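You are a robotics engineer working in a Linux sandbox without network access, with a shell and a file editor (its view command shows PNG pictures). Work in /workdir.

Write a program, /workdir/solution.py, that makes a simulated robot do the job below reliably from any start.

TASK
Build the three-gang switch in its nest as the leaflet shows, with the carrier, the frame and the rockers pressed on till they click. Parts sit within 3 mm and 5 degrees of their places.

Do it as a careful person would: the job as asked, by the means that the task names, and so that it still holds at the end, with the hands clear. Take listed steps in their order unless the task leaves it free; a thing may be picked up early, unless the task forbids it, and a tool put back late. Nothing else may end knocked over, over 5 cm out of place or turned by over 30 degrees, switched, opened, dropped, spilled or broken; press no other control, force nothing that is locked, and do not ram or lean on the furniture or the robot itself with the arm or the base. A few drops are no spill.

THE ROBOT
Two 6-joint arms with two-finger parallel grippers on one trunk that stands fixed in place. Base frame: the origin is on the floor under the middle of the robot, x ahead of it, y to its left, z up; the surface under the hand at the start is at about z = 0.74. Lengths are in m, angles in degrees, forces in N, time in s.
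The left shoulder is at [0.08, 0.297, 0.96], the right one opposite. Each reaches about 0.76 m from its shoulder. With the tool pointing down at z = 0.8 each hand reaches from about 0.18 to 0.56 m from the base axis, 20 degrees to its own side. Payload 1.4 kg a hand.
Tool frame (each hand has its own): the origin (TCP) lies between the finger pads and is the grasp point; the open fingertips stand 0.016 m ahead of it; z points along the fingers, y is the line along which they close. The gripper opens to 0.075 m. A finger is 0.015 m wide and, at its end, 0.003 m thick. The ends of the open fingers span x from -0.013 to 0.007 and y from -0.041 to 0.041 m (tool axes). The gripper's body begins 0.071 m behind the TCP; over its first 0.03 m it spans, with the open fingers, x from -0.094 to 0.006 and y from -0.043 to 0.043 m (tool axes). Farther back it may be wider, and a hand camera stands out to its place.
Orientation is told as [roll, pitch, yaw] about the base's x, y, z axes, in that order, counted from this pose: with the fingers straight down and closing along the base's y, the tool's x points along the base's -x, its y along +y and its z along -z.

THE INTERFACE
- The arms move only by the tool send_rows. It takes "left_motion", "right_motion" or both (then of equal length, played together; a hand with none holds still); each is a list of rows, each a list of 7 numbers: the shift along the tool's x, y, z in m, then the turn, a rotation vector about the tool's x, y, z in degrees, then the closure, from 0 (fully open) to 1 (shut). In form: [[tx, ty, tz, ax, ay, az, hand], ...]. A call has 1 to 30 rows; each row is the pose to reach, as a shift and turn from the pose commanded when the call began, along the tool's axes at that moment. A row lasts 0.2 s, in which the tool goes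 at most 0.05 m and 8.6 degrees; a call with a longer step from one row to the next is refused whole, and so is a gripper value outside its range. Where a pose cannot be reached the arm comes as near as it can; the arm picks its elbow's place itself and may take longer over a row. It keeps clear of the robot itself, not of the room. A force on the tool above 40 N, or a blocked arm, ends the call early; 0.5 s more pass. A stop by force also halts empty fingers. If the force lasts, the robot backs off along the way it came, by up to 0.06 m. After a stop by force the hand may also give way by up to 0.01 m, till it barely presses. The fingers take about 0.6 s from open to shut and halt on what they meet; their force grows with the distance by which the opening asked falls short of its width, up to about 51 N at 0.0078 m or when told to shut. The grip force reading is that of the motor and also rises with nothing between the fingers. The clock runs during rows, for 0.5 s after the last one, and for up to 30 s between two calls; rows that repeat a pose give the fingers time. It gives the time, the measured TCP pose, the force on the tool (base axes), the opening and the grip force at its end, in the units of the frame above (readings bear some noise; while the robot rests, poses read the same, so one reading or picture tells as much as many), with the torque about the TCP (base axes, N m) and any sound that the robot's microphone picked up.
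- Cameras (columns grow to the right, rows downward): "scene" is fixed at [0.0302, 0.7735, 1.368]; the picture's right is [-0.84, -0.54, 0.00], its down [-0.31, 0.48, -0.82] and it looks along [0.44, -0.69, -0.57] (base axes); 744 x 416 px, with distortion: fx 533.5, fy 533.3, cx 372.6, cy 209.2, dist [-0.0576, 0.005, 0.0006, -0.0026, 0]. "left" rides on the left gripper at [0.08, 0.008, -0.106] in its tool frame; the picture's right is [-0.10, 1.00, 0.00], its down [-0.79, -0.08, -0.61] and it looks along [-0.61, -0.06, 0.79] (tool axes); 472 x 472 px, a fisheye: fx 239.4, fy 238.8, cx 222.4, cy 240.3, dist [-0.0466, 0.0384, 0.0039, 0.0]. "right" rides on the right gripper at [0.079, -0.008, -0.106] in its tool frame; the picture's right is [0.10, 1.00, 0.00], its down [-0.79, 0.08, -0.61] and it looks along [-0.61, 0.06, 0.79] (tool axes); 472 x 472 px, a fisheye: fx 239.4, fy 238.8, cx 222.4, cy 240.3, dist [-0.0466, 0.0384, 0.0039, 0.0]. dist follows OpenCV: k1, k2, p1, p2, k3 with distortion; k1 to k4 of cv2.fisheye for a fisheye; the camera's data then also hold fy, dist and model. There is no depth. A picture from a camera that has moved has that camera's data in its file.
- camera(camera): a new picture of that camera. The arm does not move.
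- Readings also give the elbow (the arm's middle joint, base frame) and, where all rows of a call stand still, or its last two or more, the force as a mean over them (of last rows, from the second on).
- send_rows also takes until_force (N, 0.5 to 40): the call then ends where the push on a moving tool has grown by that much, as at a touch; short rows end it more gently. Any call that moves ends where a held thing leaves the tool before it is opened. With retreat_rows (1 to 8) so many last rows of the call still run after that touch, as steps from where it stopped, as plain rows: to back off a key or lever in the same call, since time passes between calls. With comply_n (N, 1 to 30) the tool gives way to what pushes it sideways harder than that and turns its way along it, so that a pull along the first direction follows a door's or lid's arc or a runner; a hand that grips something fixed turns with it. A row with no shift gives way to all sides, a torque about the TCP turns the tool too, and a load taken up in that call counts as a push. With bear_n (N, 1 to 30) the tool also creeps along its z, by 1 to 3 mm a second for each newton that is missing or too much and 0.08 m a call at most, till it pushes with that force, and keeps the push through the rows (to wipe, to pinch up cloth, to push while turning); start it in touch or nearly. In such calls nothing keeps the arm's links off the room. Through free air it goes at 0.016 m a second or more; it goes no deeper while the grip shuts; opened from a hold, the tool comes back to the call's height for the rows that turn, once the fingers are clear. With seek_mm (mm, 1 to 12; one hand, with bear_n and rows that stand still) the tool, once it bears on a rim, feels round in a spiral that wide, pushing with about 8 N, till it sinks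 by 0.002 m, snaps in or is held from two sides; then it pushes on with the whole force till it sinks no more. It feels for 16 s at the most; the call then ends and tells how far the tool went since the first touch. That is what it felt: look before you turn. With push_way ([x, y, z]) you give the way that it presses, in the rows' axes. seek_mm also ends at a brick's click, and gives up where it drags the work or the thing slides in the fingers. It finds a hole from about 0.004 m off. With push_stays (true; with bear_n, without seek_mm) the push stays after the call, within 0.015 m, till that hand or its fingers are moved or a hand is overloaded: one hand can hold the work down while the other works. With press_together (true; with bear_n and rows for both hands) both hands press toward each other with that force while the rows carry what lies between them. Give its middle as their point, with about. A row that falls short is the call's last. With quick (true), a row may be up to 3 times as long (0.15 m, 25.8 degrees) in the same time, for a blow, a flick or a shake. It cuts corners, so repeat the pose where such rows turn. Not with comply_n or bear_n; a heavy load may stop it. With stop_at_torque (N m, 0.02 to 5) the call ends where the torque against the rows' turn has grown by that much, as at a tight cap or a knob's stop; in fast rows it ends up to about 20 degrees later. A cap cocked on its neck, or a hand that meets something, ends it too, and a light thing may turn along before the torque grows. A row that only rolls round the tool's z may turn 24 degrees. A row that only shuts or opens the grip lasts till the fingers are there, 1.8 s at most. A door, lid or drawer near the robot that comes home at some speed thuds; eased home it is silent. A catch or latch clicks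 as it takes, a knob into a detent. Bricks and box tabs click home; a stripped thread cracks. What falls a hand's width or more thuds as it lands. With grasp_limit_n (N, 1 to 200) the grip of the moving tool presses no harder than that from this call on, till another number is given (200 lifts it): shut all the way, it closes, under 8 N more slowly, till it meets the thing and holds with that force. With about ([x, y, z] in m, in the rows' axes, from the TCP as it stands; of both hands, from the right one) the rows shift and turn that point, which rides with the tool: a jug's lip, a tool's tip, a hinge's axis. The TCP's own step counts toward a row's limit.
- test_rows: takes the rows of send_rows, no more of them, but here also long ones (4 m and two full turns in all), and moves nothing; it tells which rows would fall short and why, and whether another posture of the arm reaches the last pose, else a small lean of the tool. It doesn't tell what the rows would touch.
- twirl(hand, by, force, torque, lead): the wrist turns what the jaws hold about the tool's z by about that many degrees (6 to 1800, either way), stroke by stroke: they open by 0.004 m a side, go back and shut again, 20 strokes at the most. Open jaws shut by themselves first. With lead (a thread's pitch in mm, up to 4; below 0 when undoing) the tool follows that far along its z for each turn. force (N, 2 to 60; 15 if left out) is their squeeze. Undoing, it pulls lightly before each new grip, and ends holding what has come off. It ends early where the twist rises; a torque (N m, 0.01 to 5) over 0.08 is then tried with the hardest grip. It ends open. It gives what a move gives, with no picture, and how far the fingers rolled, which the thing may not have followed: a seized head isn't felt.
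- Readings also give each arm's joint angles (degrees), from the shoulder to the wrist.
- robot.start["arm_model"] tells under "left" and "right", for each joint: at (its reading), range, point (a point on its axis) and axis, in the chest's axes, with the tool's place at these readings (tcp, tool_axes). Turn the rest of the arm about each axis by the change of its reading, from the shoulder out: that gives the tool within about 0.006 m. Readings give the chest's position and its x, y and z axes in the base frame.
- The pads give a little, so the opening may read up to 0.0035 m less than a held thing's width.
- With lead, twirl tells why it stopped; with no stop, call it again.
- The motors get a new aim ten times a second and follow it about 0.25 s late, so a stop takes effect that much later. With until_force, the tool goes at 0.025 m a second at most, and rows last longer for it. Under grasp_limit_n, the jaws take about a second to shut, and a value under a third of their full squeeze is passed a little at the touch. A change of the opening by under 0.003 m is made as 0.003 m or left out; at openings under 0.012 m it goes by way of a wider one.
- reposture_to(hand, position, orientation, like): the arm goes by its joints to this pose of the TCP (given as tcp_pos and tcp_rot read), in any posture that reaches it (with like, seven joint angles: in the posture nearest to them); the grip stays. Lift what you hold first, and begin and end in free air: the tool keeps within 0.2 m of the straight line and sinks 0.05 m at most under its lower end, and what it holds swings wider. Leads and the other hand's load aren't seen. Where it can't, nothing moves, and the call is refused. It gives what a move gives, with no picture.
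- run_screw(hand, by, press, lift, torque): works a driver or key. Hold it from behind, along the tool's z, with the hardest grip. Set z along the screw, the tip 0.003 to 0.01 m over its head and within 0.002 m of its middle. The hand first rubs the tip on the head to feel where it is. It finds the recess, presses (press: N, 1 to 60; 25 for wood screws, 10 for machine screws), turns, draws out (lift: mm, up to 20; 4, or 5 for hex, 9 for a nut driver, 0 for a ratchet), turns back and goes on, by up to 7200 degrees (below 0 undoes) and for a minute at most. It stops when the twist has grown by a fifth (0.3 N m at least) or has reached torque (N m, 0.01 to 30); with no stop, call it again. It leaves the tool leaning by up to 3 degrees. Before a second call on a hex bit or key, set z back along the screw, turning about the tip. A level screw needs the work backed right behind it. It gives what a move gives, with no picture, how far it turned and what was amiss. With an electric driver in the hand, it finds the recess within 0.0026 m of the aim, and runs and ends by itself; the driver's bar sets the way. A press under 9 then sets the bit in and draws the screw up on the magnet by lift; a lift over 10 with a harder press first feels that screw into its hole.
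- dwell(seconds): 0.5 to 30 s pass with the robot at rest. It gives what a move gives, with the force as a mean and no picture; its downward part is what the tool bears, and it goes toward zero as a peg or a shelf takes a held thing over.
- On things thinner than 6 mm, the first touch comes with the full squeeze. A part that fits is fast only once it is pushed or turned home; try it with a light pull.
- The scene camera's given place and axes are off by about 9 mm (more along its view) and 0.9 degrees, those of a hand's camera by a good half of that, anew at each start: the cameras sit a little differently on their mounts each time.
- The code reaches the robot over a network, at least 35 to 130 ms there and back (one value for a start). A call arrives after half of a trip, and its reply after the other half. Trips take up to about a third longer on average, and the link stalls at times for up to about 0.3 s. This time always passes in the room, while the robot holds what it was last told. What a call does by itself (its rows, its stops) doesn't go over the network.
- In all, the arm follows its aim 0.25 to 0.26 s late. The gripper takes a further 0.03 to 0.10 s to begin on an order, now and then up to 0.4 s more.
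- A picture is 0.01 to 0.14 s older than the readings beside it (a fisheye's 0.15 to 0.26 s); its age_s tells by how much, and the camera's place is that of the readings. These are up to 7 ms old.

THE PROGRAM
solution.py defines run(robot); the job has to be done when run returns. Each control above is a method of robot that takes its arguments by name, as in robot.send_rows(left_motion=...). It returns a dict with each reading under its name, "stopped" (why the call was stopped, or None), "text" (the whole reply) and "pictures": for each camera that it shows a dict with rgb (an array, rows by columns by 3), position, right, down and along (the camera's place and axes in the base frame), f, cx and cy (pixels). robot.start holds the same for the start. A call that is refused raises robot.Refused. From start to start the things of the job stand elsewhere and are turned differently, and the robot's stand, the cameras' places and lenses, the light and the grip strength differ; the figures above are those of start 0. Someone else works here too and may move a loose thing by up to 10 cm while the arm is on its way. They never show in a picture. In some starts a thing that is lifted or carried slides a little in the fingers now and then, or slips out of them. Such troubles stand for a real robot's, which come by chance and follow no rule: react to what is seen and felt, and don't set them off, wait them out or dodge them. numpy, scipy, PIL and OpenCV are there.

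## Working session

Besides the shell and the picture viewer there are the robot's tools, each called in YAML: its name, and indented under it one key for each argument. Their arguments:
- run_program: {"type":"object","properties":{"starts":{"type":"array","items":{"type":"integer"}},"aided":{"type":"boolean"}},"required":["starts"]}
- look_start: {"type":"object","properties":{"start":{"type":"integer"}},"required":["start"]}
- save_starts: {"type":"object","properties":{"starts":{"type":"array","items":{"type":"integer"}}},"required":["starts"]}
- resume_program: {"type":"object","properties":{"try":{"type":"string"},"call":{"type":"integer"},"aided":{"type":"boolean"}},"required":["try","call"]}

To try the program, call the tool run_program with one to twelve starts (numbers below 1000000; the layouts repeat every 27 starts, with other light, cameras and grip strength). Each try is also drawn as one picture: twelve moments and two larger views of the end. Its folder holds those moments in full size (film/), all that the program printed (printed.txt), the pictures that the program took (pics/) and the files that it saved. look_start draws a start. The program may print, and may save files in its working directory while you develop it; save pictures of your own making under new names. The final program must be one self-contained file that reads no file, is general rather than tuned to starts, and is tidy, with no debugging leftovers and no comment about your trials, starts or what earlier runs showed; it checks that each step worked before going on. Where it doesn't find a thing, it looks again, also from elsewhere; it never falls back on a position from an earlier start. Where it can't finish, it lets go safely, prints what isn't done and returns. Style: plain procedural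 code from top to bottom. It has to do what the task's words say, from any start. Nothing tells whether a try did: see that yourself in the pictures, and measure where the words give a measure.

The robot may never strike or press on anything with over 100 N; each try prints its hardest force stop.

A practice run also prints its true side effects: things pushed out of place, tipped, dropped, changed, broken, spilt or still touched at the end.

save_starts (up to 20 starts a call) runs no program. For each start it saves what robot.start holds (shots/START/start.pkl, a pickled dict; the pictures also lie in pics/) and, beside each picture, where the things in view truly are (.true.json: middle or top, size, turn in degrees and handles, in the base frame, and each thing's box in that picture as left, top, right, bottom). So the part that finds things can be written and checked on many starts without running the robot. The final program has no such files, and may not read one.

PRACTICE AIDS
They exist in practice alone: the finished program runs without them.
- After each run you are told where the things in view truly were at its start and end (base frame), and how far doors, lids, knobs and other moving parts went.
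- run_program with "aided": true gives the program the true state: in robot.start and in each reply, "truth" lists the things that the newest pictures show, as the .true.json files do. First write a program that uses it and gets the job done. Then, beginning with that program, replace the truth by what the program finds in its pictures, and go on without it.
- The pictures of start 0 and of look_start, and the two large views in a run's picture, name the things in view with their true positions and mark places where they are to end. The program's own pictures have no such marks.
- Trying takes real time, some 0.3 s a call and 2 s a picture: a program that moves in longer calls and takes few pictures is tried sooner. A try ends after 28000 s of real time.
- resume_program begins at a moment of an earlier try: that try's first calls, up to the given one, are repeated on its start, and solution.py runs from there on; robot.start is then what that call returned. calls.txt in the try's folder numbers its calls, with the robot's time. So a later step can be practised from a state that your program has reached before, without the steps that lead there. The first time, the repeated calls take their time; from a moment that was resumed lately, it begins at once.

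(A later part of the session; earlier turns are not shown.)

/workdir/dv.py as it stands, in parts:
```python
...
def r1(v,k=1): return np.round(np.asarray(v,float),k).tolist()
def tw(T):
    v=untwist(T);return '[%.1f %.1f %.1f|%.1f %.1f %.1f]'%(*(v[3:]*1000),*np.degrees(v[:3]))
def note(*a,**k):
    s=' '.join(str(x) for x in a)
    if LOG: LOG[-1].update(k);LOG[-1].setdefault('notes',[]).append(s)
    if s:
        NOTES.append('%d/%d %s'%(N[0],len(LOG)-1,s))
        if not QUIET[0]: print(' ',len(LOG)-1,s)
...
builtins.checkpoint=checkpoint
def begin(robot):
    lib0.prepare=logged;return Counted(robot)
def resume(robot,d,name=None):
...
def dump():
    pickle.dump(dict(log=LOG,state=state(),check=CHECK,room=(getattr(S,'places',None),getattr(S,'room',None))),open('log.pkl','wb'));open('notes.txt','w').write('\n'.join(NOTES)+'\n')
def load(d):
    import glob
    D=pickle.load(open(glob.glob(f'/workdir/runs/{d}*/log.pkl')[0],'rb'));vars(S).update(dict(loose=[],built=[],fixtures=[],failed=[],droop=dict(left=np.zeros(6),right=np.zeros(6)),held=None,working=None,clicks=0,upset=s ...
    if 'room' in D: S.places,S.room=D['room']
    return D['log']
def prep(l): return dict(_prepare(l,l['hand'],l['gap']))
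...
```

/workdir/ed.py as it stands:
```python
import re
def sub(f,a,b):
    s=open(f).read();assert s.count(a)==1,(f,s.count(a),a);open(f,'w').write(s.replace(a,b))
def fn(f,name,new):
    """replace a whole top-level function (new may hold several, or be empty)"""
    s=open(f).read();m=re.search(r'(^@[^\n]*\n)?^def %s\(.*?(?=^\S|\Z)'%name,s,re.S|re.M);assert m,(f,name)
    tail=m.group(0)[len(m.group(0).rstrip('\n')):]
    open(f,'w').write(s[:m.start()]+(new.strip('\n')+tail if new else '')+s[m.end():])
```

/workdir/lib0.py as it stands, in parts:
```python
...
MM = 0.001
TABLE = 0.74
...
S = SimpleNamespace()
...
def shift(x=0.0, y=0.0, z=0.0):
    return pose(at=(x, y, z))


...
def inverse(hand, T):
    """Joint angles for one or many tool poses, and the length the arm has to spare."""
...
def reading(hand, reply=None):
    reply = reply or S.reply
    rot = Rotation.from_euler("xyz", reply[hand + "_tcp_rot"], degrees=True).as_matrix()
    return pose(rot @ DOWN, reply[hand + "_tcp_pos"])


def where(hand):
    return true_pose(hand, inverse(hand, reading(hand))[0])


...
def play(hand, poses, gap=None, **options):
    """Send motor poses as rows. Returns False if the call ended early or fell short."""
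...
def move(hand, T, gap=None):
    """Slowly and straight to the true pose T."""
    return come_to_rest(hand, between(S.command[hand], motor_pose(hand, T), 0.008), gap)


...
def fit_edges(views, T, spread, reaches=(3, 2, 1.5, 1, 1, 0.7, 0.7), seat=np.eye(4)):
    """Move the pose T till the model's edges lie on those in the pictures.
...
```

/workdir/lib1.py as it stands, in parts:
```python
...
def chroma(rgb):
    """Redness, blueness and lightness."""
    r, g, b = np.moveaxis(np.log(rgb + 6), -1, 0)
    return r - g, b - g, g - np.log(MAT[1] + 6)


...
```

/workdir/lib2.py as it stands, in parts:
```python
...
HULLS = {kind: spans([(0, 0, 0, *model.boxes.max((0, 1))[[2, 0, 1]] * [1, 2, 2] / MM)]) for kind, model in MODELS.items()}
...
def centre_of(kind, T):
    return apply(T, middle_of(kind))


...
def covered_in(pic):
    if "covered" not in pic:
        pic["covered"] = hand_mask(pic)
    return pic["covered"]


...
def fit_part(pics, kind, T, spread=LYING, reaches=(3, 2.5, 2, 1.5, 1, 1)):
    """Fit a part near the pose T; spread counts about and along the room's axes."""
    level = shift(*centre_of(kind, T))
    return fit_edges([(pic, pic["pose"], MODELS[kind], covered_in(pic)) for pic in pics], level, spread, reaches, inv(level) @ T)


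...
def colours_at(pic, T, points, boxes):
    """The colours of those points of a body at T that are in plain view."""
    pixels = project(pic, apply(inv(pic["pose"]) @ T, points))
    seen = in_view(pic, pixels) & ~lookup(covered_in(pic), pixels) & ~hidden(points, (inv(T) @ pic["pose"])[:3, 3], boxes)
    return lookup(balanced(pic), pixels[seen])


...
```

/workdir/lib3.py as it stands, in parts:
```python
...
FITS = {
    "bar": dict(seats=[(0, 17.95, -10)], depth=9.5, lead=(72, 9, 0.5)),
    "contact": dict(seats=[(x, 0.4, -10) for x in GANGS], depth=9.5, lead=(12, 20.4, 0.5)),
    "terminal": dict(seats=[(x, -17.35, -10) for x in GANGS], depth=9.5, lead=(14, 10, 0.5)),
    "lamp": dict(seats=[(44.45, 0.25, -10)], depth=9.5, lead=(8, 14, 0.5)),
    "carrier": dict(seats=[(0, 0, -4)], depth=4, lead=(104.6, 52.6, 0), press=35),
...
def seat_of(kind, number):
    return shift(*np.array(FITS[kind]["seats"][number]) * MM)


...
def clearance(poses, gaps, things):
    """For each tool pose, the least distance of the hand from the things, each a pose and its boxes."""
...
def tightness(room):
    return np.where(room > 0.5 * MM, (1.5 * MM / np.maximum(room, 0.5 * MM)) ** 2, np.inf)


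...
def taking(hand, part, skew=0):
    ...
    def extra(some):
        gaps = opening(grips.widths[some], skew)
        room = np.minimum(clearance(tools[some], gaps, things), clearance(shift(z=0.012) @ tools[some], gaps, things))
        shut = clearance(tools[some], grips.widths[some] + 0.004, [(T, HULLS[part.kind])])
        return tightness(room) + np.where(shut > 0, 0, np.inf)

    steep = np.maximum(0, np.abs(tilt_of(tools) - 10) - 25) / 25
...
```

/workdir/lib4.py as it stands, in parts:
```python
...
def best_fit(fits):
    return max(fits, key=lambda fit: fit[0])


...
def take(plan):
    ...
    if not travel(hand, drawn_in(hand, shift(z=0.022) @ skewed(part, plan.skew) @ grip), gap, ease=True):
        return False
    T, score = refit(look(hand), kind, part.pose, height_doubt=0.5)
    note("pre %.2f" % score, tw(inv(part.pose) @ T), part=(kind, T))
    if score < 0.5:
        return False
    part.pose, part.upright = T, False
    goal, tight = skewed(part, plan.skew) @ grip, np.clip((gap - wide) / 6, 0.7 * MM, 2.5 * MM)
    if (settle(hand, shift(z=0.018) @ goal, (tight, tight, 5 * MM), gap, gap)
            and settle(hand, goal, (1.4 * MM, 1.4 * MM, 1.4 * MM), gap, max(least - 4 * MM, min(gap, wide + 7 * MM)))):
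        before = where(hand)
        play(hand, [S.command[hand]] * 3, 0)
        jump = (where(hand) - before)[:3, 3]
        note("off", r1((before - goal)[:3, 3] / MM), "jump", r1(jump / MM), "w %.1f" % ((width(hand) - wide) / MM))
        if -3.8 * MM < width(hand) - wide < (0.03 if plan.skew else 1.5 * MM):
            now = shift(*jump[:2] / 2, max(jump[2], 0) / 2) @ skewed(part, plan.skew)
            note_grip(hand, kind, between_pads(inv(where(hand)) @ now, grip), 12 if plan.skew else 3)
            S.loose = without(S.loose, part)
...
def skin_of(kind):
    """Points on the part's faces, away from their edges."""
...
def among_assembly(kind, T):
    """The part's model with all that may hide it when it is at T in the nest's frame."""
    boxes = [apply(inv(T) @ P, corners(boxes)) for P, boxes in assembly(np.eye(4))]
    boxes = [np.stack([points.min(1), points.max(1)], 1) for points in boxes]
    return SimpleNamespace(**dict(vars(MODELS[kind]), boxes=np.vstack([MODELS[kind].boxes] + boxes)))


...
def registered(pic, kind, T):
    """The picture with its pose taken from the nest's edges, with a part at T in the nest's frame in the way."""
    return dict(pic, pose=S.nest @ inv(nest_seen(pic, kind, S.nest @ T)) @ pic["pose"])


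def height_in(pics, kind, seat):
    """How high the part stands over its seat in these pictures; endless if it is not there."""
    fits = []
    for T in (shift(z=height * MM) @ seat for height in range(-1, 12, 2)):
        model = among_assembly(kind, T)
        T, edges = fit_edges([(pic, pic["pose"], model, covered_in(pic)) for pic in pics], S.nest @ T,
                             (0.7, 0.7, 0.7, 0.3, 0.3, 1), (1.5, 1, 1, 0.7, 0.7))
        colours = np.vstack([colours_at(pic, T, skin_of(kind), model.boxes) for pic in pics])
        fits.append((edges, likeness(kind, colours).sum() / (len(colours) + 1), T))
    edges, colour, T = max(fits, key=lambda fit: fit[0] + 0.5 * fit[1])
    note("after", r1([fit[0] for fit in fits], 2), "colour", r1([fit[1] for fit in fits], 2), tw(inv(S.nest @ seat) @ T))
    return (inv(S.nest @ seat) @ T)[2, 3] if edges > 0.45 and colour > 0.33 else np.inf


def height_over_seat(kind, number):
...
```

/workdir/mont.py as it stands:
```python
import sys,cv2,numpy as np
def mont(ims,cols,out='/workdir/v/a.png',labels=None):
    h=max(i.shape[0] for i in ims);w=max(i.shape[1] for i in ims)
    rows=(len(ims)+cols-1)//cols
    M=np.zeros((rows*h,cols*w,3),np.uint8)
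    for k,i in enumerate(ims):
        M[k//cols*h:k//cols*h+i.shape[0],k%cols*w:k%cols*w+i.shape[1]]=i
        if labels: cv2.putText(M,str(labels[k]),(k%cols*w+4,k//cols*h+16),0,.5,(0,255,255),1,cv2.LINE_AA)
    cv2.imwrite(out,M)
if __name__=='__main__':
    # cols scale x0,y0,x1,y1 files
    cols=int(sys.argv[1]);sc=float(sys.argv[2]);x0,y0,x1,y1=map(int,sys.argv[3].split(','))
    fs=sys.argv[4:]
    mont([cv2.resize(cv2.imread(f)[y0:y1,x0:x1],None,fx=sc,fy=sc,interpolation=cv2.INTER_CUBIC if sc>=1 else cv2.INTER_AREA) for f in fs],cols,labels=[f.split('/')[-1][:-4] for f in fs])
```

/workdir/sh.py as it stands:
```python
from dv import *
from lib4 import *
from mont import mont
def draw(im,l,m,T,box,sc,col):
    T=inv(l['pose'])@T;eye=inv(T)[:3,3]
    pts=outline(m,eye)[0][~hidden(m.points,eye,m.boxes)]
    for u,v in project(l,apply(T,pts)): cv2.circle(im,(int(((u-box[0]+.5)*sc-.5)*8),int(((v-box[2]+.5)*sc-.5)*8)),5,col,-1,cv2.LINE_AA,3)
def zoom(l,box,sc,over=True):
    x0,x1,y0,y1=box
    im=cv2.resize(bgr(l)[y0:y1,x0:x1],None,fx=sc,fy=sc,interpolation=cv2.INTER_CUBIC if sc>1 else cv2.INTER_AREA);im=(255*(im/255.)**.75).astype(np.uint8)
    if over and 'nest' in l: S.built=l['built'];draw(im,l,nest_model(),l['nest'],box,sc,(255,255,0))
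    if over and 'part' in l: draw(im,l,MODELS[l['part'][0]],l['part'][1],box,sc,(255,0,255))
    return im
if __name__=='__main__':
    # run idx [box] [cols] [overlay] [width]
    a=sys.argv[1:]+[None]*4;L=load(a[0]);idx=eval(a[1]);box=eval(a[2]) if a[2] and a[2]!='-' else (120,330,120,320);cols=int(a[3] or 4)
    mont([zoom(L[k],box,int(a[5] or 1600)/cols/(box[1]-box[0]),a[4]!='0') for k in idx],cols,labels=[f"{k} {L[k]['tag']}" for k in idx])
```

```bash
cd /workdir; cat > t25.py <<'E'
from dv import *
from lib4 import *
for run in sys.argv[1:]:
    L=load(run)
    for k,l in enumerate(L):
        if l['tag']=='take' and 'part' in l:
            kind,T=l['part'];p=prep(l);c=centre_of(kind,T);s=c-p['pose'][:3,3];s/=norm(s)
            res=[]
            for t in(-12,-6,0,6,12):
                U,e=fit_part([p],kind,shift(*s*t*MM)@T,(0.3,0.3,6,8,8,8),(2,1.5,1.5,1,1,.7,.7));res.append((e,(centre_of(kind,U)-c)@s/MM,(U[2,3]-TABLE)/MM))
            e0=fit_part([p],kind,T,LYING,(.7,))[1]
            if e0>.3: print(run[:3],run[-2:],k,l['hand'][0],kind,r1(c[:2],2),'graze %.0f z0 %.1f e0 %.2f'%(np.degrees(np.arccos(-s[2])),(T[2,3]-TABLE)/MM,e0),'best e %.2f along %.1f z %.1f'%max(res),r1([r[1] for r in res],0))
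E
python t25.py 033_start83 035_start83 035_start85 035_start86 030_start81; python sh.py 035_start85 "[155,156,157,158]" "(90,350,60,320)" 4 0 1600
```

```text
033 83 37 l bar [0.55, 0.15] graze 47 z0 -0.3 e0 0.85 best e 0.85 along 0.1 z -0.3 [0.0, 0.0, 0.0, 0.0, 0.0]
033 83 43 r contact [0.68, -0.14] graze 64 z0 0.2 e0 0.74 best e 0.74 along 0.6 z -0.1 [-0.0, 0.0, 0.0, 1.0, 1.0]
033 83 46 r contact [0.68, -0.14] graze 63 z0 0.3 e0 0.72 best e 0.74 along 0.4 z 0.1 [-2.0, -1.0, -0.0, -0.0, 0.0]
033 83 70 l contact [0.46, 0.19] graze 42 z0 0.0 e0 0.66 best e 0.66 along 1.7 z -1.2 [1.0, 1.0, 2.0, 2.0, 3.0]
033 83 77 l contact [0.38, 0.11] graze 46 z0 -0.0 e0 0.71 best e 0.71 along 0.3 z -0.2 [0.0, 1.0, 1.0, 2.0, 2.0]
033 83 92 l contact [0.22, 0.03] graze 57 z0 0.2 e0 0.73 best e 0.74 along -1.8 z 1.2 [-2.0, -2.0, -2.0, -2.0, -2.0]
033 83 103 l contact [0.22, 0.03] graze 56 z0 0.1 e0 0.74 best e 0.75 along -0.1 z 0.2 [-1.0, -1.0, -1.0, -0.0, -0.0]
035 83 37 l bar [0.55, 0.15] graze 46 z0 -0.2 e0 0.85 best e 0.85 along 0.6 z -0.7 [0.0, 0.0, 0.0, 0.0, 1.0]
035 83 44 r contact [0.68, -0.14] graze 64 z0 -0.4 e0 0.74 best e 0.76 along -1.0 z -0.0 [-1.0, -0.0, -0.0, 0.0, 1.0]
035 83 47 r contact [0.68, -0.14] graze 61 z0 -1.0 e0 0.75 best e 0.75 along 0.8 z -1.4 [-0.0, -0.0, 0.0, 1.0, 1.0]
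035 83 50 r contact [0.68, -0.14] graze 63 z0 -0.7 e0 0.71 best e 0.72 along -1.5 z -0.1 [-2.0, -2.0, -1.0, -1.0, -1.0]
035 83 53 r contact [0.68, -0.14] graze 64 z0 -0.7 e0 0.72 best e 0.72 along -1.5 z -0.1 [-2.0, -2.0, -2.0, -1.0, -1.0]
035 83 62 r contact [0.67, -0.14] graze 63 z0 0.3 e0 0.73 best e 0.76 along 1.1 z -0.3 [1.0, 1.0, 1.0, 1.0, 2.0]
035 83 68 r contact [0.66, -0.15] graze 61 z0 -2.3 e0 0.44 best e 0.66 along 0.9 z -1.4 [-0.0, 1.0, 1.0, 2.0, 3.0]
035 83 71 r contact [0.66, -0.15] graze 59 z0 -2.5 e0 0.40 best e 0.59 along 3.6 z -2.9 [1.0, 2.0, 3.0, 4.0, 2.0]
035 85 37 l bar [0.45, 0.25] graze 53 z0 -1.1 e0 0.76 best e 0.79 along 1.8 z -2.3 [2.0, 2.0, 2.0, 2.0, 2.0]
035 85 49 l contact [0.69, 0.17] graze 65 z0 -0.2 e0 0.74 best e 0.76 along -1.0 z 0.2 [-2.0, -2.0, -1.0, -1.0, -1.0]
035 85 54 l contact [0.34, 0.12] graze 43 z0 0.0 e0 0.59 best e 0.60 along -0.8 z 0.6 [-2.0, -1.0, -1.0, -0.0, 0.0]
035 85 65 l contact [0.34, 0.12] graze 58 z0 -0.2 e0 0.63 best e 0.66 along -0.8 z 0.3 [-1.0, -1.0, -0.0, 0.0, 1.0]
035 85 72 l contact [0.46, 0.19] graze 48 z0 -0.6 e0 0.66 best e 0.67 along -0.2 z -0.4 [-1.0, -0.0, 0.0, 0.0, 1.0]
035 85 96 l contact [0.36, 0.19] graze 48 z0 -0.3 e0 0.62 best e 0.63 along 4.3 z -3.3 [2.0, 2.0, 3.0, 4.0, 4.0]
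035 85 107 r contact [0.43, 0.14] graze 55 z0 1.2 e0 0.62 best e 0.63 along -3.5 z 3.3 [-4.0, -3.0, -3.0, -2.0, -2.0]
035 85 114 l terminal [0.34, 0.27] graze 41 z0 -0.4 e0 0.83 best e 0.86 along -1.6 z 0.8 [-3.0, -3.0, -2.0, -2.0, -2.0]
035 85 125 r terminal [0.51, -0.22] graze 45 z0 0.1 e0 0.80 best e 0.80 along -0.0 z 0.1 [-1.0, -1.0, -0.0, -0.0, 0.0]
035 85 140 l terminal [0.69, 0.21] graze 76 z0 0.3 e0 0.73 best e 0.75 along -1.4 z 0.6 [-2.0, -2.0, -1.0, -1.0, -1.0]
035 85 145 l terminal [0.43, 0.14] graze 44 z0 -0.0 e0 0.80 best e 0.83 along -2.6 z 1.9 [-3.0, -3.0, -3.0, -3.0, -2.0]
035 85 152 l lamp [0.64, 0.21] graze 59 z0 -0.6 e0 0.77 best e 0.77 along -0.9 z -0.1 [-1.0, -1.0, -1.0, -0.0, -0.0]
035 86 37 l bar [0.63, 0.15] graze 56 z0 0.2 e0 0.60 best e 0.61 along -0.2 z 0.3 [-0.0, -0.0, 0.0, 0.0, 0.0]
035 86 44 l contact [0.52, 0.25] graze 42 z0 -0.1 e0 0.65 best e 0.66 along -1.6 z 1.1 [-3.0, -2.0, -2.0, -2.0, -1.0]
035 86 51 l contact [0.49, 0.33] graze 42 z0 0.1 e0 0.62 best e 0.63 along 2.4 z -1.7 [0.0, 1.0, 1.0, 2.0, 2.0]
030 81 37 l bar [0.65, 0.08] graze 61 z0 0.2 e0 0.77 best e 0.78 along -1.5 z 0.9 [-3.0, -2.0, -2.0, -1.0, -1.0]
030 81 38 l bar [0.65, 0.08] graze 68 z0 -1.7 e0 0.68 best e 0.79 along -6.7 z 1.6 [-8.0, -7.0, -7.0, -5.0, -1.0]
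030 81 53 l bar [0.42, 0.18] graze 44 z0 -0.7 e0 0.74 best e 0.77 along 2.0 z -2.2 [2.0, 2.0, 2.0, 2.0, 2.0]
030 81 54 l bar [0.42, 0.18] graze 51 z0 -0.8 e0 0.70 best e 0.78 along 1.5 z -1.8 [1.0, 1.0, 2.0, 2.0, 2.0]
030 81 60 l contact [0.54, 0.16] graze 40 z0 -0.1 e0 0.66 best e 0.66 along 0.4 z -0.4 [0.0, 1.0, 1.0, 2.0, 2.0]
030 81 61 l contact [0.54, 0.16] graze 46 z0 -0.5 e0 0.58 best e 0.70 along 2.5 z -2.1 [1.0, 2.0, 3.0, 3.0, 4.0]
030 81 70 l contact [0.45, 0.32] graze 45 z0 -0.1 e0 0.73 best e 0.73 along 0.7 z -0.6 [-1.0, -0.0, 0.0, 0.0, 1.0]
030 81 71 l contact [0.45, 0.32] graze 51 z0 -0.6 e0 0.73 best e 0.81 along 2.3 z -2.3 [1.0, 2.0, 2.0, 3.0, 3.0]
030 81 84 l contact [0.32, 0.36] graze 41 z0 -0.1 e0 0.69 best e 0.70 along 2.0 z -1.6 [2.0, 2.0, 2.0, 3.0, 3.0]
030 81 85 l contact [0.32, 0.36] graze 46 z0 -0.3 e0 0.68 best e 0.80 along 3.3 z -2.4 [2.0, 2.0, 3.0, 3.0, 4.0]
030 81 100 l contact [0.49, 0.18] graze 65 z0 17.8 e0 0.45 best e 0.48 along 4.3 z 16.1 [1.0, 2.0, 3.0, 3.0, 4.0]
030 81 102 l contact [0.5, 0.18] graze 55 z0 -0.2 e0 0.69 best e 0.70 along 4.3 z -2.6 [2.0, 3.0, 3.0, 4.0, 4.0]
030 81 103 l contact [0.5, 0.18] graze 62 z0 -0.9 e0 0.60 best e 0.73 along 5.0 z -3.3 [2.0, 3.0, 4.0, 5.0, 6.0]
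030 81 129 l terminal [0.65, 0.42] graze 52 z0 0.2 e0 0.82 best e 0.84 along -2.4 z 1.7 [-3.0, -3.0, -3.0, -2.0, -2.0]
030 81 130 l terminal [0.65, 0.42] graze 61 z0 -1.2 e0 0.47 best e 0.75 along -7.4 z 3.1 [-9.0, -8.0, -8.0, -7.0, -7.0]
030 81 145 l terminal [0.5, 0.18] graze 34 z0 -0.0 e0 0.83 best e 0.84 along -0.3 z 0.2 [-1.0, -1.0, -0.0, 0.0, 1.0]
030 81 146 l terminal [0.5, 0.18] graze 39 z0 -0.0 e0 0.64 best e 0.78 along -3.2 z 2.6 [-5.0, -4.0, -3.0, -2.0, -2.0]
030 81 151 l terminal [0.52, 0.5] graze 43 z0 0.1 e0 0.87 best e 0.87 along -1.6 z 1.2 [-2.0, -2.0, -1.0, -1.0, -1.0]
030 81 152 l terminal [0.52, 0.5] graze 49 z0 1.0 e0 0.68 best e 0.81 along -4.2 z 3.5 [-5.0, -4.0, -4.0, -3.0, -3.0]
030 81 157 l terminal [0.6, 0.14] graze 46 z0 0.1 e0 0.83 best e 0.84 along -2.2 z 1.5 [-2.0, -2.0, -2.0, -1.0, -1.0]
030 81 158 l terminal [0.59, 0.14] graze 51 z0 0.4 e0 0.73 best e 0.76 along -2.4 z 2.1 [-4.0, -3.0, -2.0, -2.0, -1.0]
030 81 163 l lamp [0.64, 0.02] graze 67 z0 0.1 e0 0.77 best e 0.78 along 0.1 z 0.1 [-2.0, -1.0, -1.0, 0.0, 1.0]
030 81 164 l lamp [0.64, 0.02] graze 73 z0 2.5 e0 0.82 best e 0.90 along -3.7 z 4.2 [-5.0, -4.0, -2.0, 6.0, 11.0]
030 81 167 l lamp [0.44, 0.16] graze 47 z0 -0.1 e0 0.87 best e 0.89 along 2.2 z -1.6 [1.0, 1.0, 2.0, 2.0, 3.0]
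030 81 168 l lamp [0.44, 0.16] graze 54 z0 -0.4 e0 0.74 best e 0.82 along 1.0 z -1.1 [-0.0, 0.0, 1.0, 1.0, 2.0]
030 81 175 l carrier [0.36, 0.03] graze 44 z0 0.0 e0 0.88 best e 0.89 along 0.2 z -0.1 [0.0, 0.0, 0.0, 0.0, 0.0]
030 81 176 l carrier [0.36, 0.03] graze 49 z0 0.7 e0 0.67 best e 0.85 along 0.5 z 0.4 [-2.0, 1.0, 1.0, 1.0, 1.0]
030 81 181 r toggle [0.54, -0.23] graze 51 z0 -0.4 e0 0.65 best e 0.70 along 2.2 z -1.8 [2.0, 2.0, 2.0, 2.0, 2.0]
030 81 182 r toggle [0.54, -0.23] graze 57 z0 -1.4 e0 0.40 best e 0.60 along 2.2 z -2.2 [2.0, 2.0, 2.0, 2.0, 3.0]
030 81 187 r toggle [0.37, -0.37] graze 45 z0 -0.5 e0 0.54 best e 0.67 along 4.8 z -3.8 [4.0, 5.0, 5.0, 5.0, 5.0]
030 81 188 r toggle [0.37, -0.37] graze 51 z0 -1.2 e0 0.43 best e 0.57 along 4.2 z -4.1 [3.0, 3.0, 4.0, 4.0, 4.0]
030 81 193 r toggle [0.68, -0.1] graze 63 z0 -0.5 e0 0.63 best e 0.69 along -0.2 z -0.4 [-0.0, -0.0, 1.0, 1.0, 1.0]
030 81 194 r toggle [0.68, -0.1] graze 71 z0 -0.2 e0 0.31 best e 0.61 along -1.5 z 1.0 [-3.0, -3.0, -2.0, -1.0, -1.0]
030 81 197 l toggle [0.3, 0.04] graze 42 z0 -0.2 e0 0.67 best e 0.68 along 2.0 z -1.5 [2.0, 2.0, 2.0, 2.0, 2.0]
030 81 198 l toggle [0.3, 0.04] graze 47 z0 -0.4 e0 0.56 best e 0.60 along 0.9 z -1.0 [0.0, 1.0, 1.0, 1.0, 2.0]
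030 81 213 l toggle [0.38, 0.08] graze 9 z0 3.4 e0 0.66 best e 0.70 along -1.4 z 4.8 [-1.0, -1.0, -1.0, -0.0, -0.0]
030 81 214 l toggle [0.38, 0.08] graze 9 z0 3.8 e0 0.54 best e 0.64 along -3.3 z 7.1 [-4.0, -4.0, -3.0, -3.0, -3.0]
030 81 229 r toggle [0.39, 0.03] graze 3 z0 3.5 e0 0.70 best e 0.70 along 0.7 z 2.8 [0.0, 0.0, 0.0, 1.0, 1.0]
030 81 230 r toggle [0.39, 0.03] graze 3 z0 3.8 e0 0.32 best e 0.65 along -4.4 z 8.3 [-4.0, -4.0, -4.0, -4.0, -3.0]
030 81 260 r toggle [0.36, -0.01] graze 79 z0 24.9 e0 0.66 best e 0.70 along 2.6 z 24.2 [2.0, 3.0, 3.0, 3.0, 3.0]
030 81 261 r toggle [0.37, -0.0] graze 88 z0 23.9 e0 0.46 best e 0.79 along 1.8 z 24.5 [1.0, 1.0, 2.0, 2.0, 2.0]
030 81 264 l toggle [0.31, -0.26] graze 62 z0 4.1 e0 0.70 best e 0.83 along -4.6 z 6.3 [-5.0, -5.0, -5.0, -4.0, -4.0]
030 81 265 l toggle [0.31, -0.26] graze 66 z0 5.9 e0 0.67 best e 0.76 along -2.1 z 6.8 [-5.0, -2.0, -2.0, -2.0, -1.0]
030 81 268 l toggle [0.38, 0.09] graze 8 z0 3.4 e0 0.70 best e 0.71 along 1.0 z 2.4 [0.0, 1.0, 1.0, 1.0, 2.0]
030 81 269 l toggle [0.38, 0.09] graze 10 z0 3.6 e0 0.56 best e 0.67 along -2.4 z 6.0 [-3.0, -3.0, -2.0, -2.0, -2.0]
030 81 278 l frame [0.4, -0.14] graze 51 z0 1.9 e0 0.65 best e 0.72 along -2.6 z 3.0 [-3.0, -3.0, -1.0, -1.0, -1.0]
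030 81 279 l frame [0.4, -0.14] graze 55 z0 2.9 e0 0.45 best e 0.73 along 0.5 z 2.6 [-7.0, -3.0, 1.0, 2.0, 2.0]
030 81 284 l rocker [0.35, -0.09] graze 42 z0 0.5 e0 0.80 best e 0.91 along -2.5 z 2.5 [-3.0, -3.0, -3.0, -3.0, -2.0]
030 81 285 l rocker [0.35, -0.09] graze 47 z0 1.7 e0 0.79 best e 0.90 along -1.1 z 2.6 [-1.0, -1.0, -1.0, -1.0, -1.0]
030 81 292 r rocker [0.61, -0.04] graze 55 z0 -0.1 e0 0.86 best e 0.87 along 0.4 z -0.3 [0.0, 0.0, 0.0, 0.0, 0.0]
030 81 293 r rocker [0.61, -0.04] graze 62 z0 0.5 e0 0.52 best e 0.79 along 2.0 z 0.0 [2.0, 2.0, 2.0, 2.0, 2.0]
030 81 298 r rocker [0.67, -0.05] graze 70 z0 0.8 e0 0.74 best e 0.75 along -0.7 z 1.0 [-1.0, -1.0, -1.0, -1.0, -1.0]
030 81 299 r rocker [0.67, -0.05] graze 78 z0 0.7 e0 0.39 best e 0.70 along 2.0 z 0.8 [-0.0, 2.0, 2.0, 2.0, 2.0]
030 81 302 l rocker [0.3, 0.06] graze 45 z0 0.0 e0 0.89 best e 0.89 along 0.0 z 0.0 [0.0, 0.0, 0.0, 0.0, 0.0]
030 81 303 l rocker [0.3, 0.06] graze 50 z0 -0.3 e0 0.78 best e 0.84 along -0.4 z -0.1 [-1.0, -0.0, -0.0, -0.0, -0.0]
```

View /workdir/v/a.png

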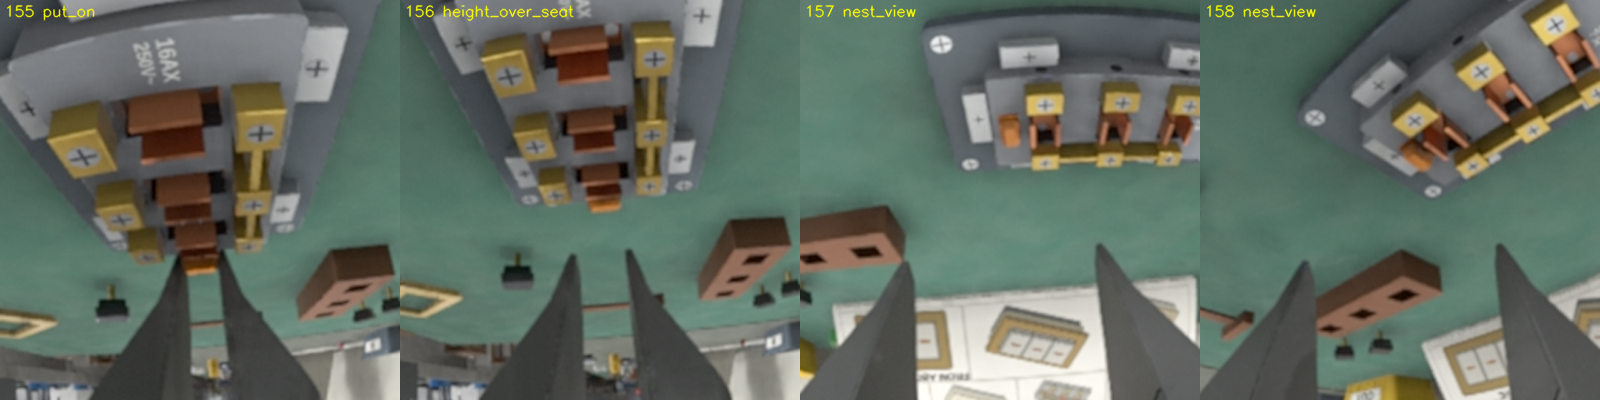

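```bash
cd /workdir; cat > t26.py <<'E'
from dv import *
from lib4 import *
import builtins;builtins.note=lambda *a,**k:None
for run in sys.argv[1:]:
    L=load(run)
    for k,l in enumerate(L):
        if l['tag']=='nest_view' and L[k-1]['tag']!='nest_view':
            S.built=list(l['built']);todo=[(kd,n) for kd in FITS for n in (0,2,1)[:COUNTS[kd]] if (kd,n) not in S.built]
            for j,(kind,n) in enumerate(todo[:2]):
                seat=seat_of(kind,n);pics=[registered(prep(L[i]),kind,seat) for i in(k-1,k)]
                m=among_assembly(kind,seat);es=[]
                for h in range(-1,12,2):
                    T=shift(z=h*MM)@seat;es.append(fit_edges([(p,p['pose'],among_assembly(kind,T),covered_in(p)) for p in pics],S.nest@T,(.7,.7,.7,.3,.3,1),(1.5,1,1,.7,.7))[1])
                c=np.vstack([colours_at(p,S.nest@seat,skin_of(kind),m.boxes) for p in pics]);ch=np.stack(chroma(c),-1)
                print(run[-2:],k,'POS' if j==0 else 'neg',kind,n,'e %.2f %.2f'%(max(es[:2]),max(es[3:])),'warm %.2f'%np.mean(ch[:,0]-ch[:,1]>.35),r1(np.percentile(ch,25,0),2),r1(np.median(ch,0),2),r1(np.percentile(ch,75,0),2))
            S.built=list(l['built'])
E
python t26.py 035_start84 035_start85 035_start86
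```

```text
84 47 POS bar 0 e 0.76 0.56 warm 0.78 [0.09, -0.76, -0.37] [0.15, -0.61, -0.07] [0.17, -0.32, 0.18]
84 47 neg contact 0 e 0.22 0.34 warm 0.00 [-0.1, 0.05, -0.66] [-0.08, 0.06, -0.46] [-0.07, 0.08, -0.14]
84 54 POS contact 0 e 0.69 0.62 warm 0.90 [0.36, -0.38, -0.94] [0.46, -0.28, -0.58] [0.53, -0.18, -0.4]
84 54 neg contact 2 e 0.37 0.36 warm 0.00 [-0.13, 0.05, -1.19] [-0.09, 0.07, -0.53] [-0.06, 0.09, -0.07]
85 47 POS bar 0 e 0.74 0.44 warm 0.78 [0.08, -0.84, -0.47] [0.14, -0.58, -0.08] [0.17, -0.34, 0.24]
85 47 neg contact 0 e 0.20 0.30 warm 0.00 [-0.08, 0.05, -1.19] [-0.07, 0.06, -0.68] [-0.06, 0.06, -0.07]
85 70 POS contact 0 e 0.71 0.63 warm 0.84 [0.31, -0.34, -0.76] [0.36, -0.24, -0.43] [0.47, -0.16, -0.04]
85 70 neg contact 2 e 0.30 0.40 warm 0.05 [-0.1, 0.05, -1.24] [-0.09, 0.06, -0.59] [-0.07, 0.07, -0.15]
85 77 POS contact 2 e 0.67 0.59 warm 0.91 [0.33, -0.38, -0.86] [0.43, -0.28, -0.43] [0.5, -0.19, -0.09]
85 77 neg contact 1 e 0.23 0.33 warm 0.03 [-0.08, 0.05, -0.83] [-0.07, 0.05, -0.64] [-0.06, 0.06, -0.18]
85 112 POS contact 1 e 0.66 0.54 warm 0.90 [0.35, -0.36, -0.84] [0.43, -0.29, -0.58] [0.54, -0.19, -0.06]
85 112 neg terminal 0 e 0.39 0.40 warm 0.11 [-0.06, 0.04, -1.09] [-0.04, 0.06, -0.41] [-0.02, 0.07, 0.04]
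85 122 POS terminal 0 e 0.83 0.52 warm 0.61 [0.04, -0.65, -0.37] [0.08, -0.39, 0.03] [0.12, -0.26, 0.44]
85 122 neg terminal 2 e 0.25 0.37 warm 0.07 [-0.1, 0.04, -0.81] [-0.09, 0.05, -0.26] [-0.07, 0.06, 0.2]
85 137 POS terminal 2 e 0.85 0.54 warm 0.82 [0.09, -0.68, -0.26] [0.11, -0.45, 0.16] [0.15, -0.32, 0.38]
85 137 neg terminal 1 e 0.32 0.44 warm 0.11 [-0.07, 0.04, -0.96] [-0.04, 0.06, -0.63] [-0.03, 0.08, -0.37]
85 150 POS terminal 1 e 0.87 0.56 warm 0.77 [0.06, -0.61, -0.34] [0.1, -0.48, 0.2] [0.14, -0.3, 0.43]
85 150 neg lamp 0 e 0.47 0.40 warm 0.07 [-0.08, 0.01, -0.55] [-0.06, 0.02, -0.16] [-0.02, 0.06, 0.32]
85 157 POS lamp 0 e 0.85 0.46 warm 0.82 [0.22, -0.65, -0.39] [0.38, -0.39, -0.21] [0.48, -0.26, 0.01]
85 157 neg carrier 0 e 0.20 0.24 warm 0.23 [-0.13, -0.18, -0.43] [-0.07, -0.06, -0.09] [0.04, 0.04, 0.05]
86 42 POS bar 0 e 0.72 0.49 warm 0.75 [0.08, -0.81, -0.38] [0.15, -0.57, -0.0] [0.19, -0.28, 0.22]
86 42 neg contact 0 e 0.21 0.30 warm 0.00 [-0.07, 0.06, -0.9] [-0.06, 0.06, -0.53] [-0.06, 0.07, -0.05]
86 49 POS contact 0 e 0.66 0.59 warm 0.87 [0.35, -0.38, -0.82] [0.44, -0.28, -0.5] [0.52, -0.18, -0.26]
86 49 neg contact 2 e 0.33 0.33 warm 0.00 [-0.08, 0.06, -1.05] [-0.07, 0.06, -0.53] [-0.06, 0.08, -0.08]
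86 58 POS contact 2 e 0.65 0.54 warm 0.88 [0.36, -0.41, -1.0] [0.48, -0.31, -0.57] [0.58, -0.18, -0.34]
86 58 neg contact 1 e 0.23 0.34 warm 0.01 [-0.06, 0.06, -0.74] [-0.06, 0.06, -0.62] [-0.05, 0.07, -0.31]
```

```bash
cd /workdir
cat > e2.py <<'E'
from ed import *
fn('lib0.py','settle','''
def settle(hand, T, within, gap, narrow, lead):
    """Come to rest at the true pose T, as nearly as friction allows; within counts along the room's axes.

    Moving fingers may shake a joint loose, so the pose must also hold once they have gone from gap to narrow.
    lead is how far beyond T the hand is aimed; it is improved in place.
    """
    for attempt in range(6):
        for step in (lambda: move(hand, shift(*lead) @ T, gap), lambda: narrow == gap or play(hand, [S.command[hand]], narrow)):
            if not step():
                return False
            off = (where(hand) - T)[:3, 3]
            if norm(off / within) > 1 + 0.2 * attempt:
                break
        else:
            return True
        lead -= off / (attempt + 2.5)
    return norm(off / within) < 3
''')
sub('lib4.py','''    if (settle(hand, shift(z=0.018) @ goal, (tight, tight, 5 * MM), gap, gap)
            and settle(hand, goal, (1.4 * MM, 1.4 * MM, 1.4 * MM), gap, max(least - 4 * MM, min(gap, wide + 7 * MM)))):''',
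'''    lead, narrow = np.zeros(3), max(least - 4 * MM, min(gap, wide + 7 * MM))
    if (settle(hand, shift(z=0.018) @ goal, (tight, tight, 4 * MM), gap, gap, lead)
            and settle(hand, goal, 1.4 * MM, gap, narrow, lead)):''')
sub('lib3.py','''        shut = clearance(tools[some], grips.widths[some] + 0.004, [(T, HULLS[part.kind])])
        return tightness(room) + np.where(shut > 0, 0, np.inf)
''','''        shut, low = (clearance(shift(z=z) @ tools[some], grips.widths[some] + 0.004, [(T, HULLS[part.kind])]) for z in (0, -5 * MM))
        return tightness(room) + np.where(shut > 0, np.maximum(0, -low / MM), np.inf)
''')
fn('lib4.py','height_in','''
def height_in(pics, kind, seat):
    """How high the part stands over its seat in these pictures; endless if it is not there."""
    fits = []
    for T in (shift(z=height * MM) @ seat for height in range(-1, 12, 2)):
        views = [(pic, pic["pose"], among_assembly(kind, T), covered_in(pic)) for pic in pics]
        fits.append(fit_edges(views, S.nest @ T, (0.7, 0.7, 0.7, 0.3, 0.3, 1), (1.5, 1, 1, 0.7, 0.7))[::-1])
    edges, T = best_fit(fits)
    boxes = among_assembly(kind, inv(S.nest) @ T).boxes
    red, blue, _ = chroma(np.vstack([colours_at(pic, T, skin_of(kind), boxes) for pic in pics]))
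    warm = np.sum(red - blue > 0.35) / (len(red) + 1)
    note("after", r1([fit[0] for fit in fits], 2), "warm %.2f" % warm, tw(inv(S.nest @ seat) @ T))
    return (inv(S.nest @ seat) @ T)[2, 3] if edges > 0.52 and (warm > 0.35 or kind in ("carrier", "toggle", "rocker")) else np.inf
''')
sub('dv.py','''def begin(robot):
''','''RESTS=[]
_rest=lib0.come_to_rest
def rested(hand,poses,gap=None):
    ok=_rest(hand,poses,gap)
    if ok: RESTS.append((hand,lib0.inverse(hand,S.command[hand])[0],lib0.inverse(hand,lib0.reading(hand))[0],S.droop[hand].copy(),S.rests[hand],N[0],sys._getframe(1).f_code.co_name))
    return ok
def begin(robot):
    import lib1;lib0.come_to_rest=lib1.come_to_rest=rested
''')
sub('dv.py','dict(log=LOG,','dict(log=LOG,rests=RESTS,')
E
python e2.py; python -c "import lib5,dv"
```

```text
(no output)
```

run_program:
  starts: [83,84,85,86]
  aided: true

```text
start 83: the program ran to its end; ended at 1441 s after 582 calls; force stops 0; side effects: none; picture: runs/036_start83/film.png
truly, at the start (base frame, m): common bar middle [0.553, 0.157, 0.749], turned 162.0 degrees; neon lamp block middle [0.632, 0.235, 0.749], turned -19.0 degrees; screw terminal middle [0.539, -0.143, 0.749], turned -109.0 degrees; seesaw contact middle [0.691, -0.13, 0.749], turned 8.0 degrees; plunger toggle middle [0.616, 0.081, 0.753], turned 13.0 degrees; screw terminal middle [0.635, -0.045, 0.749], turned -168.0 degrees; seesaw contact middle [0.471, 0.194, 0.749], turned -98.0 degrees; plunger toggle middle [0.345, -0.078, 0.753], turned 72.0 degrees; screw terminal middle [0.581, -0.017, 0.749], turned -54.0 degrees; seesaw contact middle [0.384, 0.107, 0.749], turned 65.0 degrees; plunger toggle middle [0.633, 0.148, 0.753], turned 171.0 degrees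; toggle carrier middle [0.552, 0.412, 0.749], turned -38.0 degrees; gold frame middle [0.367, -0.237, 0.744], turned -68.0 degrees; white rocker middle [0.634, -0.317, 0.746], turned 27.0 degrees; white rocker middle [0.384, 0.055, 0.746], turned -161.0 degrees; white rocker middle [0.436, -0.121, 0.746], turned -179.0 degrees
truly, at the end (base frame, m): toggle carrier middle [0.518, 0.03, 0.769], turned -90.0 degrees; gold frame middle [0.518, 0.03, 0.779], turned 90.0 degrees; white rocker middle [0.518, 0.06, 0.786], turned 90.0 degrees; white rocker middle [0.518, 0.03, 0.786], turned 90.0 degrees; white rocker middle [0.518, 0.0, 0.786], turned -89.0 degrees; frame rest middle [0.508, -0.32, 0.747], turned -90.0 degrees
The switch is built.

start 84: the program ran to its end; ended at 998 s after 413 calls; force stops 0; side effects: none; picture: runs/036_start84/film.png
truly, at the start (base frame, m): common bar middle [0.637, 0.178, 0.749], turned 55.0 degrees; neon lamp block middle [0.401, 0.364, 0.749], turned -104.0 degrees; screw terminal middle [0.701, 0.189, 0.749], turned -71.0 degrees; seesaw contact middle [0.28, 0.157, 0.749], turned -72.0 degrees; plunger toggle middle [0.402, 0.053, 0.753], turned -6.0 degrees; screw terminal middle [0.588, 0.18, 0.749], turned -103.0 degrees; seesaw contact middle [0.29, 0.272, 0.749], turned 16.0 degrees; plunger toggle middle [0.398, 0.174, 0.753], turned -80.0 degrees; screw terminal middle [0.646, 0.113, 0.749], turned -33.0 degrees; seesaw contact middle [0.507, 0.266, 0.749], turned 78.0 degrees; plunger toggle middle [0.552, -0.019, 0.753], turned -6.0 degrees; toggle carrier middle [0.674, 0.531, 0.749], turned -62.0 degrees; gold frame middle [0.545, -0.348, 0.751], turned 162.0 degrees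; white rocker middle [0.697, -0.122, 0.746], turned 105.0 degrees; white rocker middle [0.335, -0.108, 0.746], turned -124.0 degrees; white rocker middle [0.511, -0.364, 0.746], turned -160.0 degrees
truly, at the end (base frame, m): common bar middle [0.535, 0.13, 0.763], turned -90.0 degrees; neon lamp block middle [0.518, 0.086, 0.763], turned 90.0 degrees; screw terminal middle [0.5, 0.16, 0.763], turned -90.0 degrees; seesaw contact middle [0.518, 0.1, 0.763], turned -90.0 degrees; plunger toggle middle [0.402, 0.053, 0.753], turned -6.0 degrees; screw terminal middle [0.5, 0.13, 0.763], turned -90.0 degrees; seesaw contact middle [0.518, 0.13, 0.763], turned 90.0 degrees; plunger toggle middle [0.398, 0.174, 0.753], turned -80.0 degrees; screw terminal middle [0.5, 0.1, 0.763], turned 90.0 degrees; seesaw contact middle [0.518, 0.159, 0.763], turned 90.0 degrees; plunger toggle middle [0.552, -0.019, 0.753], turned -6.0 degrees; toggle carrier middle [0.725, 0.476, 0.749], turned -65.0 degrees; gold frame middle [0.545, -0.348, 0.751], turned 162.0 degrees; white rocker middle [0.697, -0.122, 0.746], turned 105.0 degrees; white rocker middle [0.335, -0.108, 0.746], turned -124.0 degrees; white rocker middle [0.511, -0.364, 0.746], turned -160.0 degrees
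Not built in: carrier 1, toggle 1, toggle 2, toggle 3, frame 1, rocker 1, rocker 2, rocker 3

start 85: the program ran to its end; ended at 1598 s after 631 calls; force stops 0; side effects: none; picture: runs/036_start85/film.png
truly, at the start (base frame, m): common bar middle [0.449, 0.249, 0.749], turned 148.0 degrees; neon lamp block middle [0.636, 0.212, 0.749], turned 53.0 degrees; screw terminal middle [0.51, -0.217, 0.749], turned 179.0 degrees; seesaw contact middle [0.684, 0.173, 0.749], turned -12.0 degrees; plunger toggle middle [0.685, -0.286, 0.753], turned -141.0 degrees; screw terminal middle [0.339, 0.274, 0.749], turned 77.0 degrees; seesaw contact middle [0.453, 0.192, 0.749], turned 129.0 degrees; plunger toggle middle [0.701, -0.24, 0.753], turned 26.0 degrees; screw terminal middle [0.685, 0.209, 0.749], turned -57.0 degrees; seesaw contact middle [0.406, 0.128, 0.749], turned 93.0 degrees; plunger toggle middle [0.446, -0.129, 0.753], turned -16.0 degrees; toggle carrier middle [0.553, 0.289, 0.749], turned 69.0 degrees; gold frame middle [0.293, -0.22, 0.744], turned 39.0 degrees; white rocker middle [0.375, 0.054, 0.746], turned 119.0 degrees; white rocker middle [0.584, 0.159, 0.746], turned 61.0 degrees; white rocker middle [0.324, -0.02, 0.746], turned 35.0 degrees
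truly, at the end (base frame, m): plunger toggle middle [0.518, 0.0, 0.773], turned -90.0 degrees; plunger toggle middle [0.518, 0.059, 0.773], turned 90.0 degrees; plunger toggle middle [0.518, 0.029, 0.773], turned -90.0 degrees; toggle carrier middle [0.518, 0.03, 0.769], turned -90.0 degrees; gold frame middle [0.506, 0.033, 0.782], turned 90.0 degrees; white rocker middle [0.375, 0.054, 0.746], turned 119.0 degrees; white rocker middle [0.584, 0.159, 0.746], turned 61.0 degrees; white rocker middle [0.324, -0.02, 0.746], turned 35.0 degrees; frame rest middle [0.508, -0.32, 0.747], turned -90.0 degrees
Not built in: frame 1, rocker 1, rocker 2, rocker 3

start 86: the program ran to its end; ended at 1401 s after 573 calls; force stops 0; side effects: none; picture: runs/036_start86/film.png
truly, at the start (base frame, m): common bar middle [0.626, 0.14, 0.749], turned -74.0 degrees; neon lamp block middle [0.416, 0.201, 0.749], turned -175.0 degrees; screw terminal middle [0.702, 0.143, 0.749], turned 141.0 degrees; seesaw contact middle [0.527, 0.245, 0.749], turned 101.0 degrees; plunger toggle middle [0.607, -0.371, 0.753], turned 168.0 degrees; screw terminal middle [0.648, 0.229, 0.749], turned -110.0 degrees; seesaw contact middle [0.49, 0.324, 0.749], turned -153.0 degrees; plunger toggle middle [0.709, -0.172, 0.753], turned 140.0 degrees; screw terminal middle [0.483, 0.53, 0.749], turned 138.0 degrees; seesaw contact middle [0.353, 0.303, 0.749], turned 84.0 degrees; plunger toggle middle [0.679, 0.002, 0.753], turned 76.0 degrees; toggle carrier middle [0.616, 0.386, 0.749], turned -138.0 degrees; gold frame middle [0.357, -0.08, 0.751], turned -81.0 degrees; white rocker middle [0.623, 0.058, 0.746], turned 1.0 degrees; white rocker middle [0.322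, 0.104, 0.746], turned 69.0 degrees; white rocker middle [0.377, -0.069, 0.746], turned 151.0 degrees
truly, at the end (base frame, m): common bar middle [0.535, 0.08, 0.763], turned -90.0 degrees; neon lamp block middle [0.518, 0.035, 0.763], turned 90.0 degrees; plunger toggle middle [0.517, 0.11, 0.773], turned -91.0 degrees; seesaw contact middle [0.518, 0.05, 0.763], turned -90.0 degrees; plunger toggle middle [0.405, 0.159, 0.747], turned -16.0 degrees; seesaw contact middle [0.518, 0.08, 0.763], turned 90.0 degrees; plunger toggle middle [0.679, 0.002, 0.753], turned 76.0 degrees; toggle carrier middle [0.518, 0.08, 0.769], turned 90.0 degrees; gold frame middle [0.357, -0.08, 0.751], turned -81.0 degrees; white rocker middle [0.623, 0.058, 0.746], turned 1.0 degrees; white rocker middle [0.322, 0.104, 0.746], turned 69.0 degrees; white rocker middle [0.377, -0.069, 0.746], turned 151.0 degrees; frame rest middle [0.508, -0.27, 0.747], turned -90.0 degrees
Not built in: toggle 2, toggle 3, frame 1, rocker 1, rocker 2, rocker 3
```

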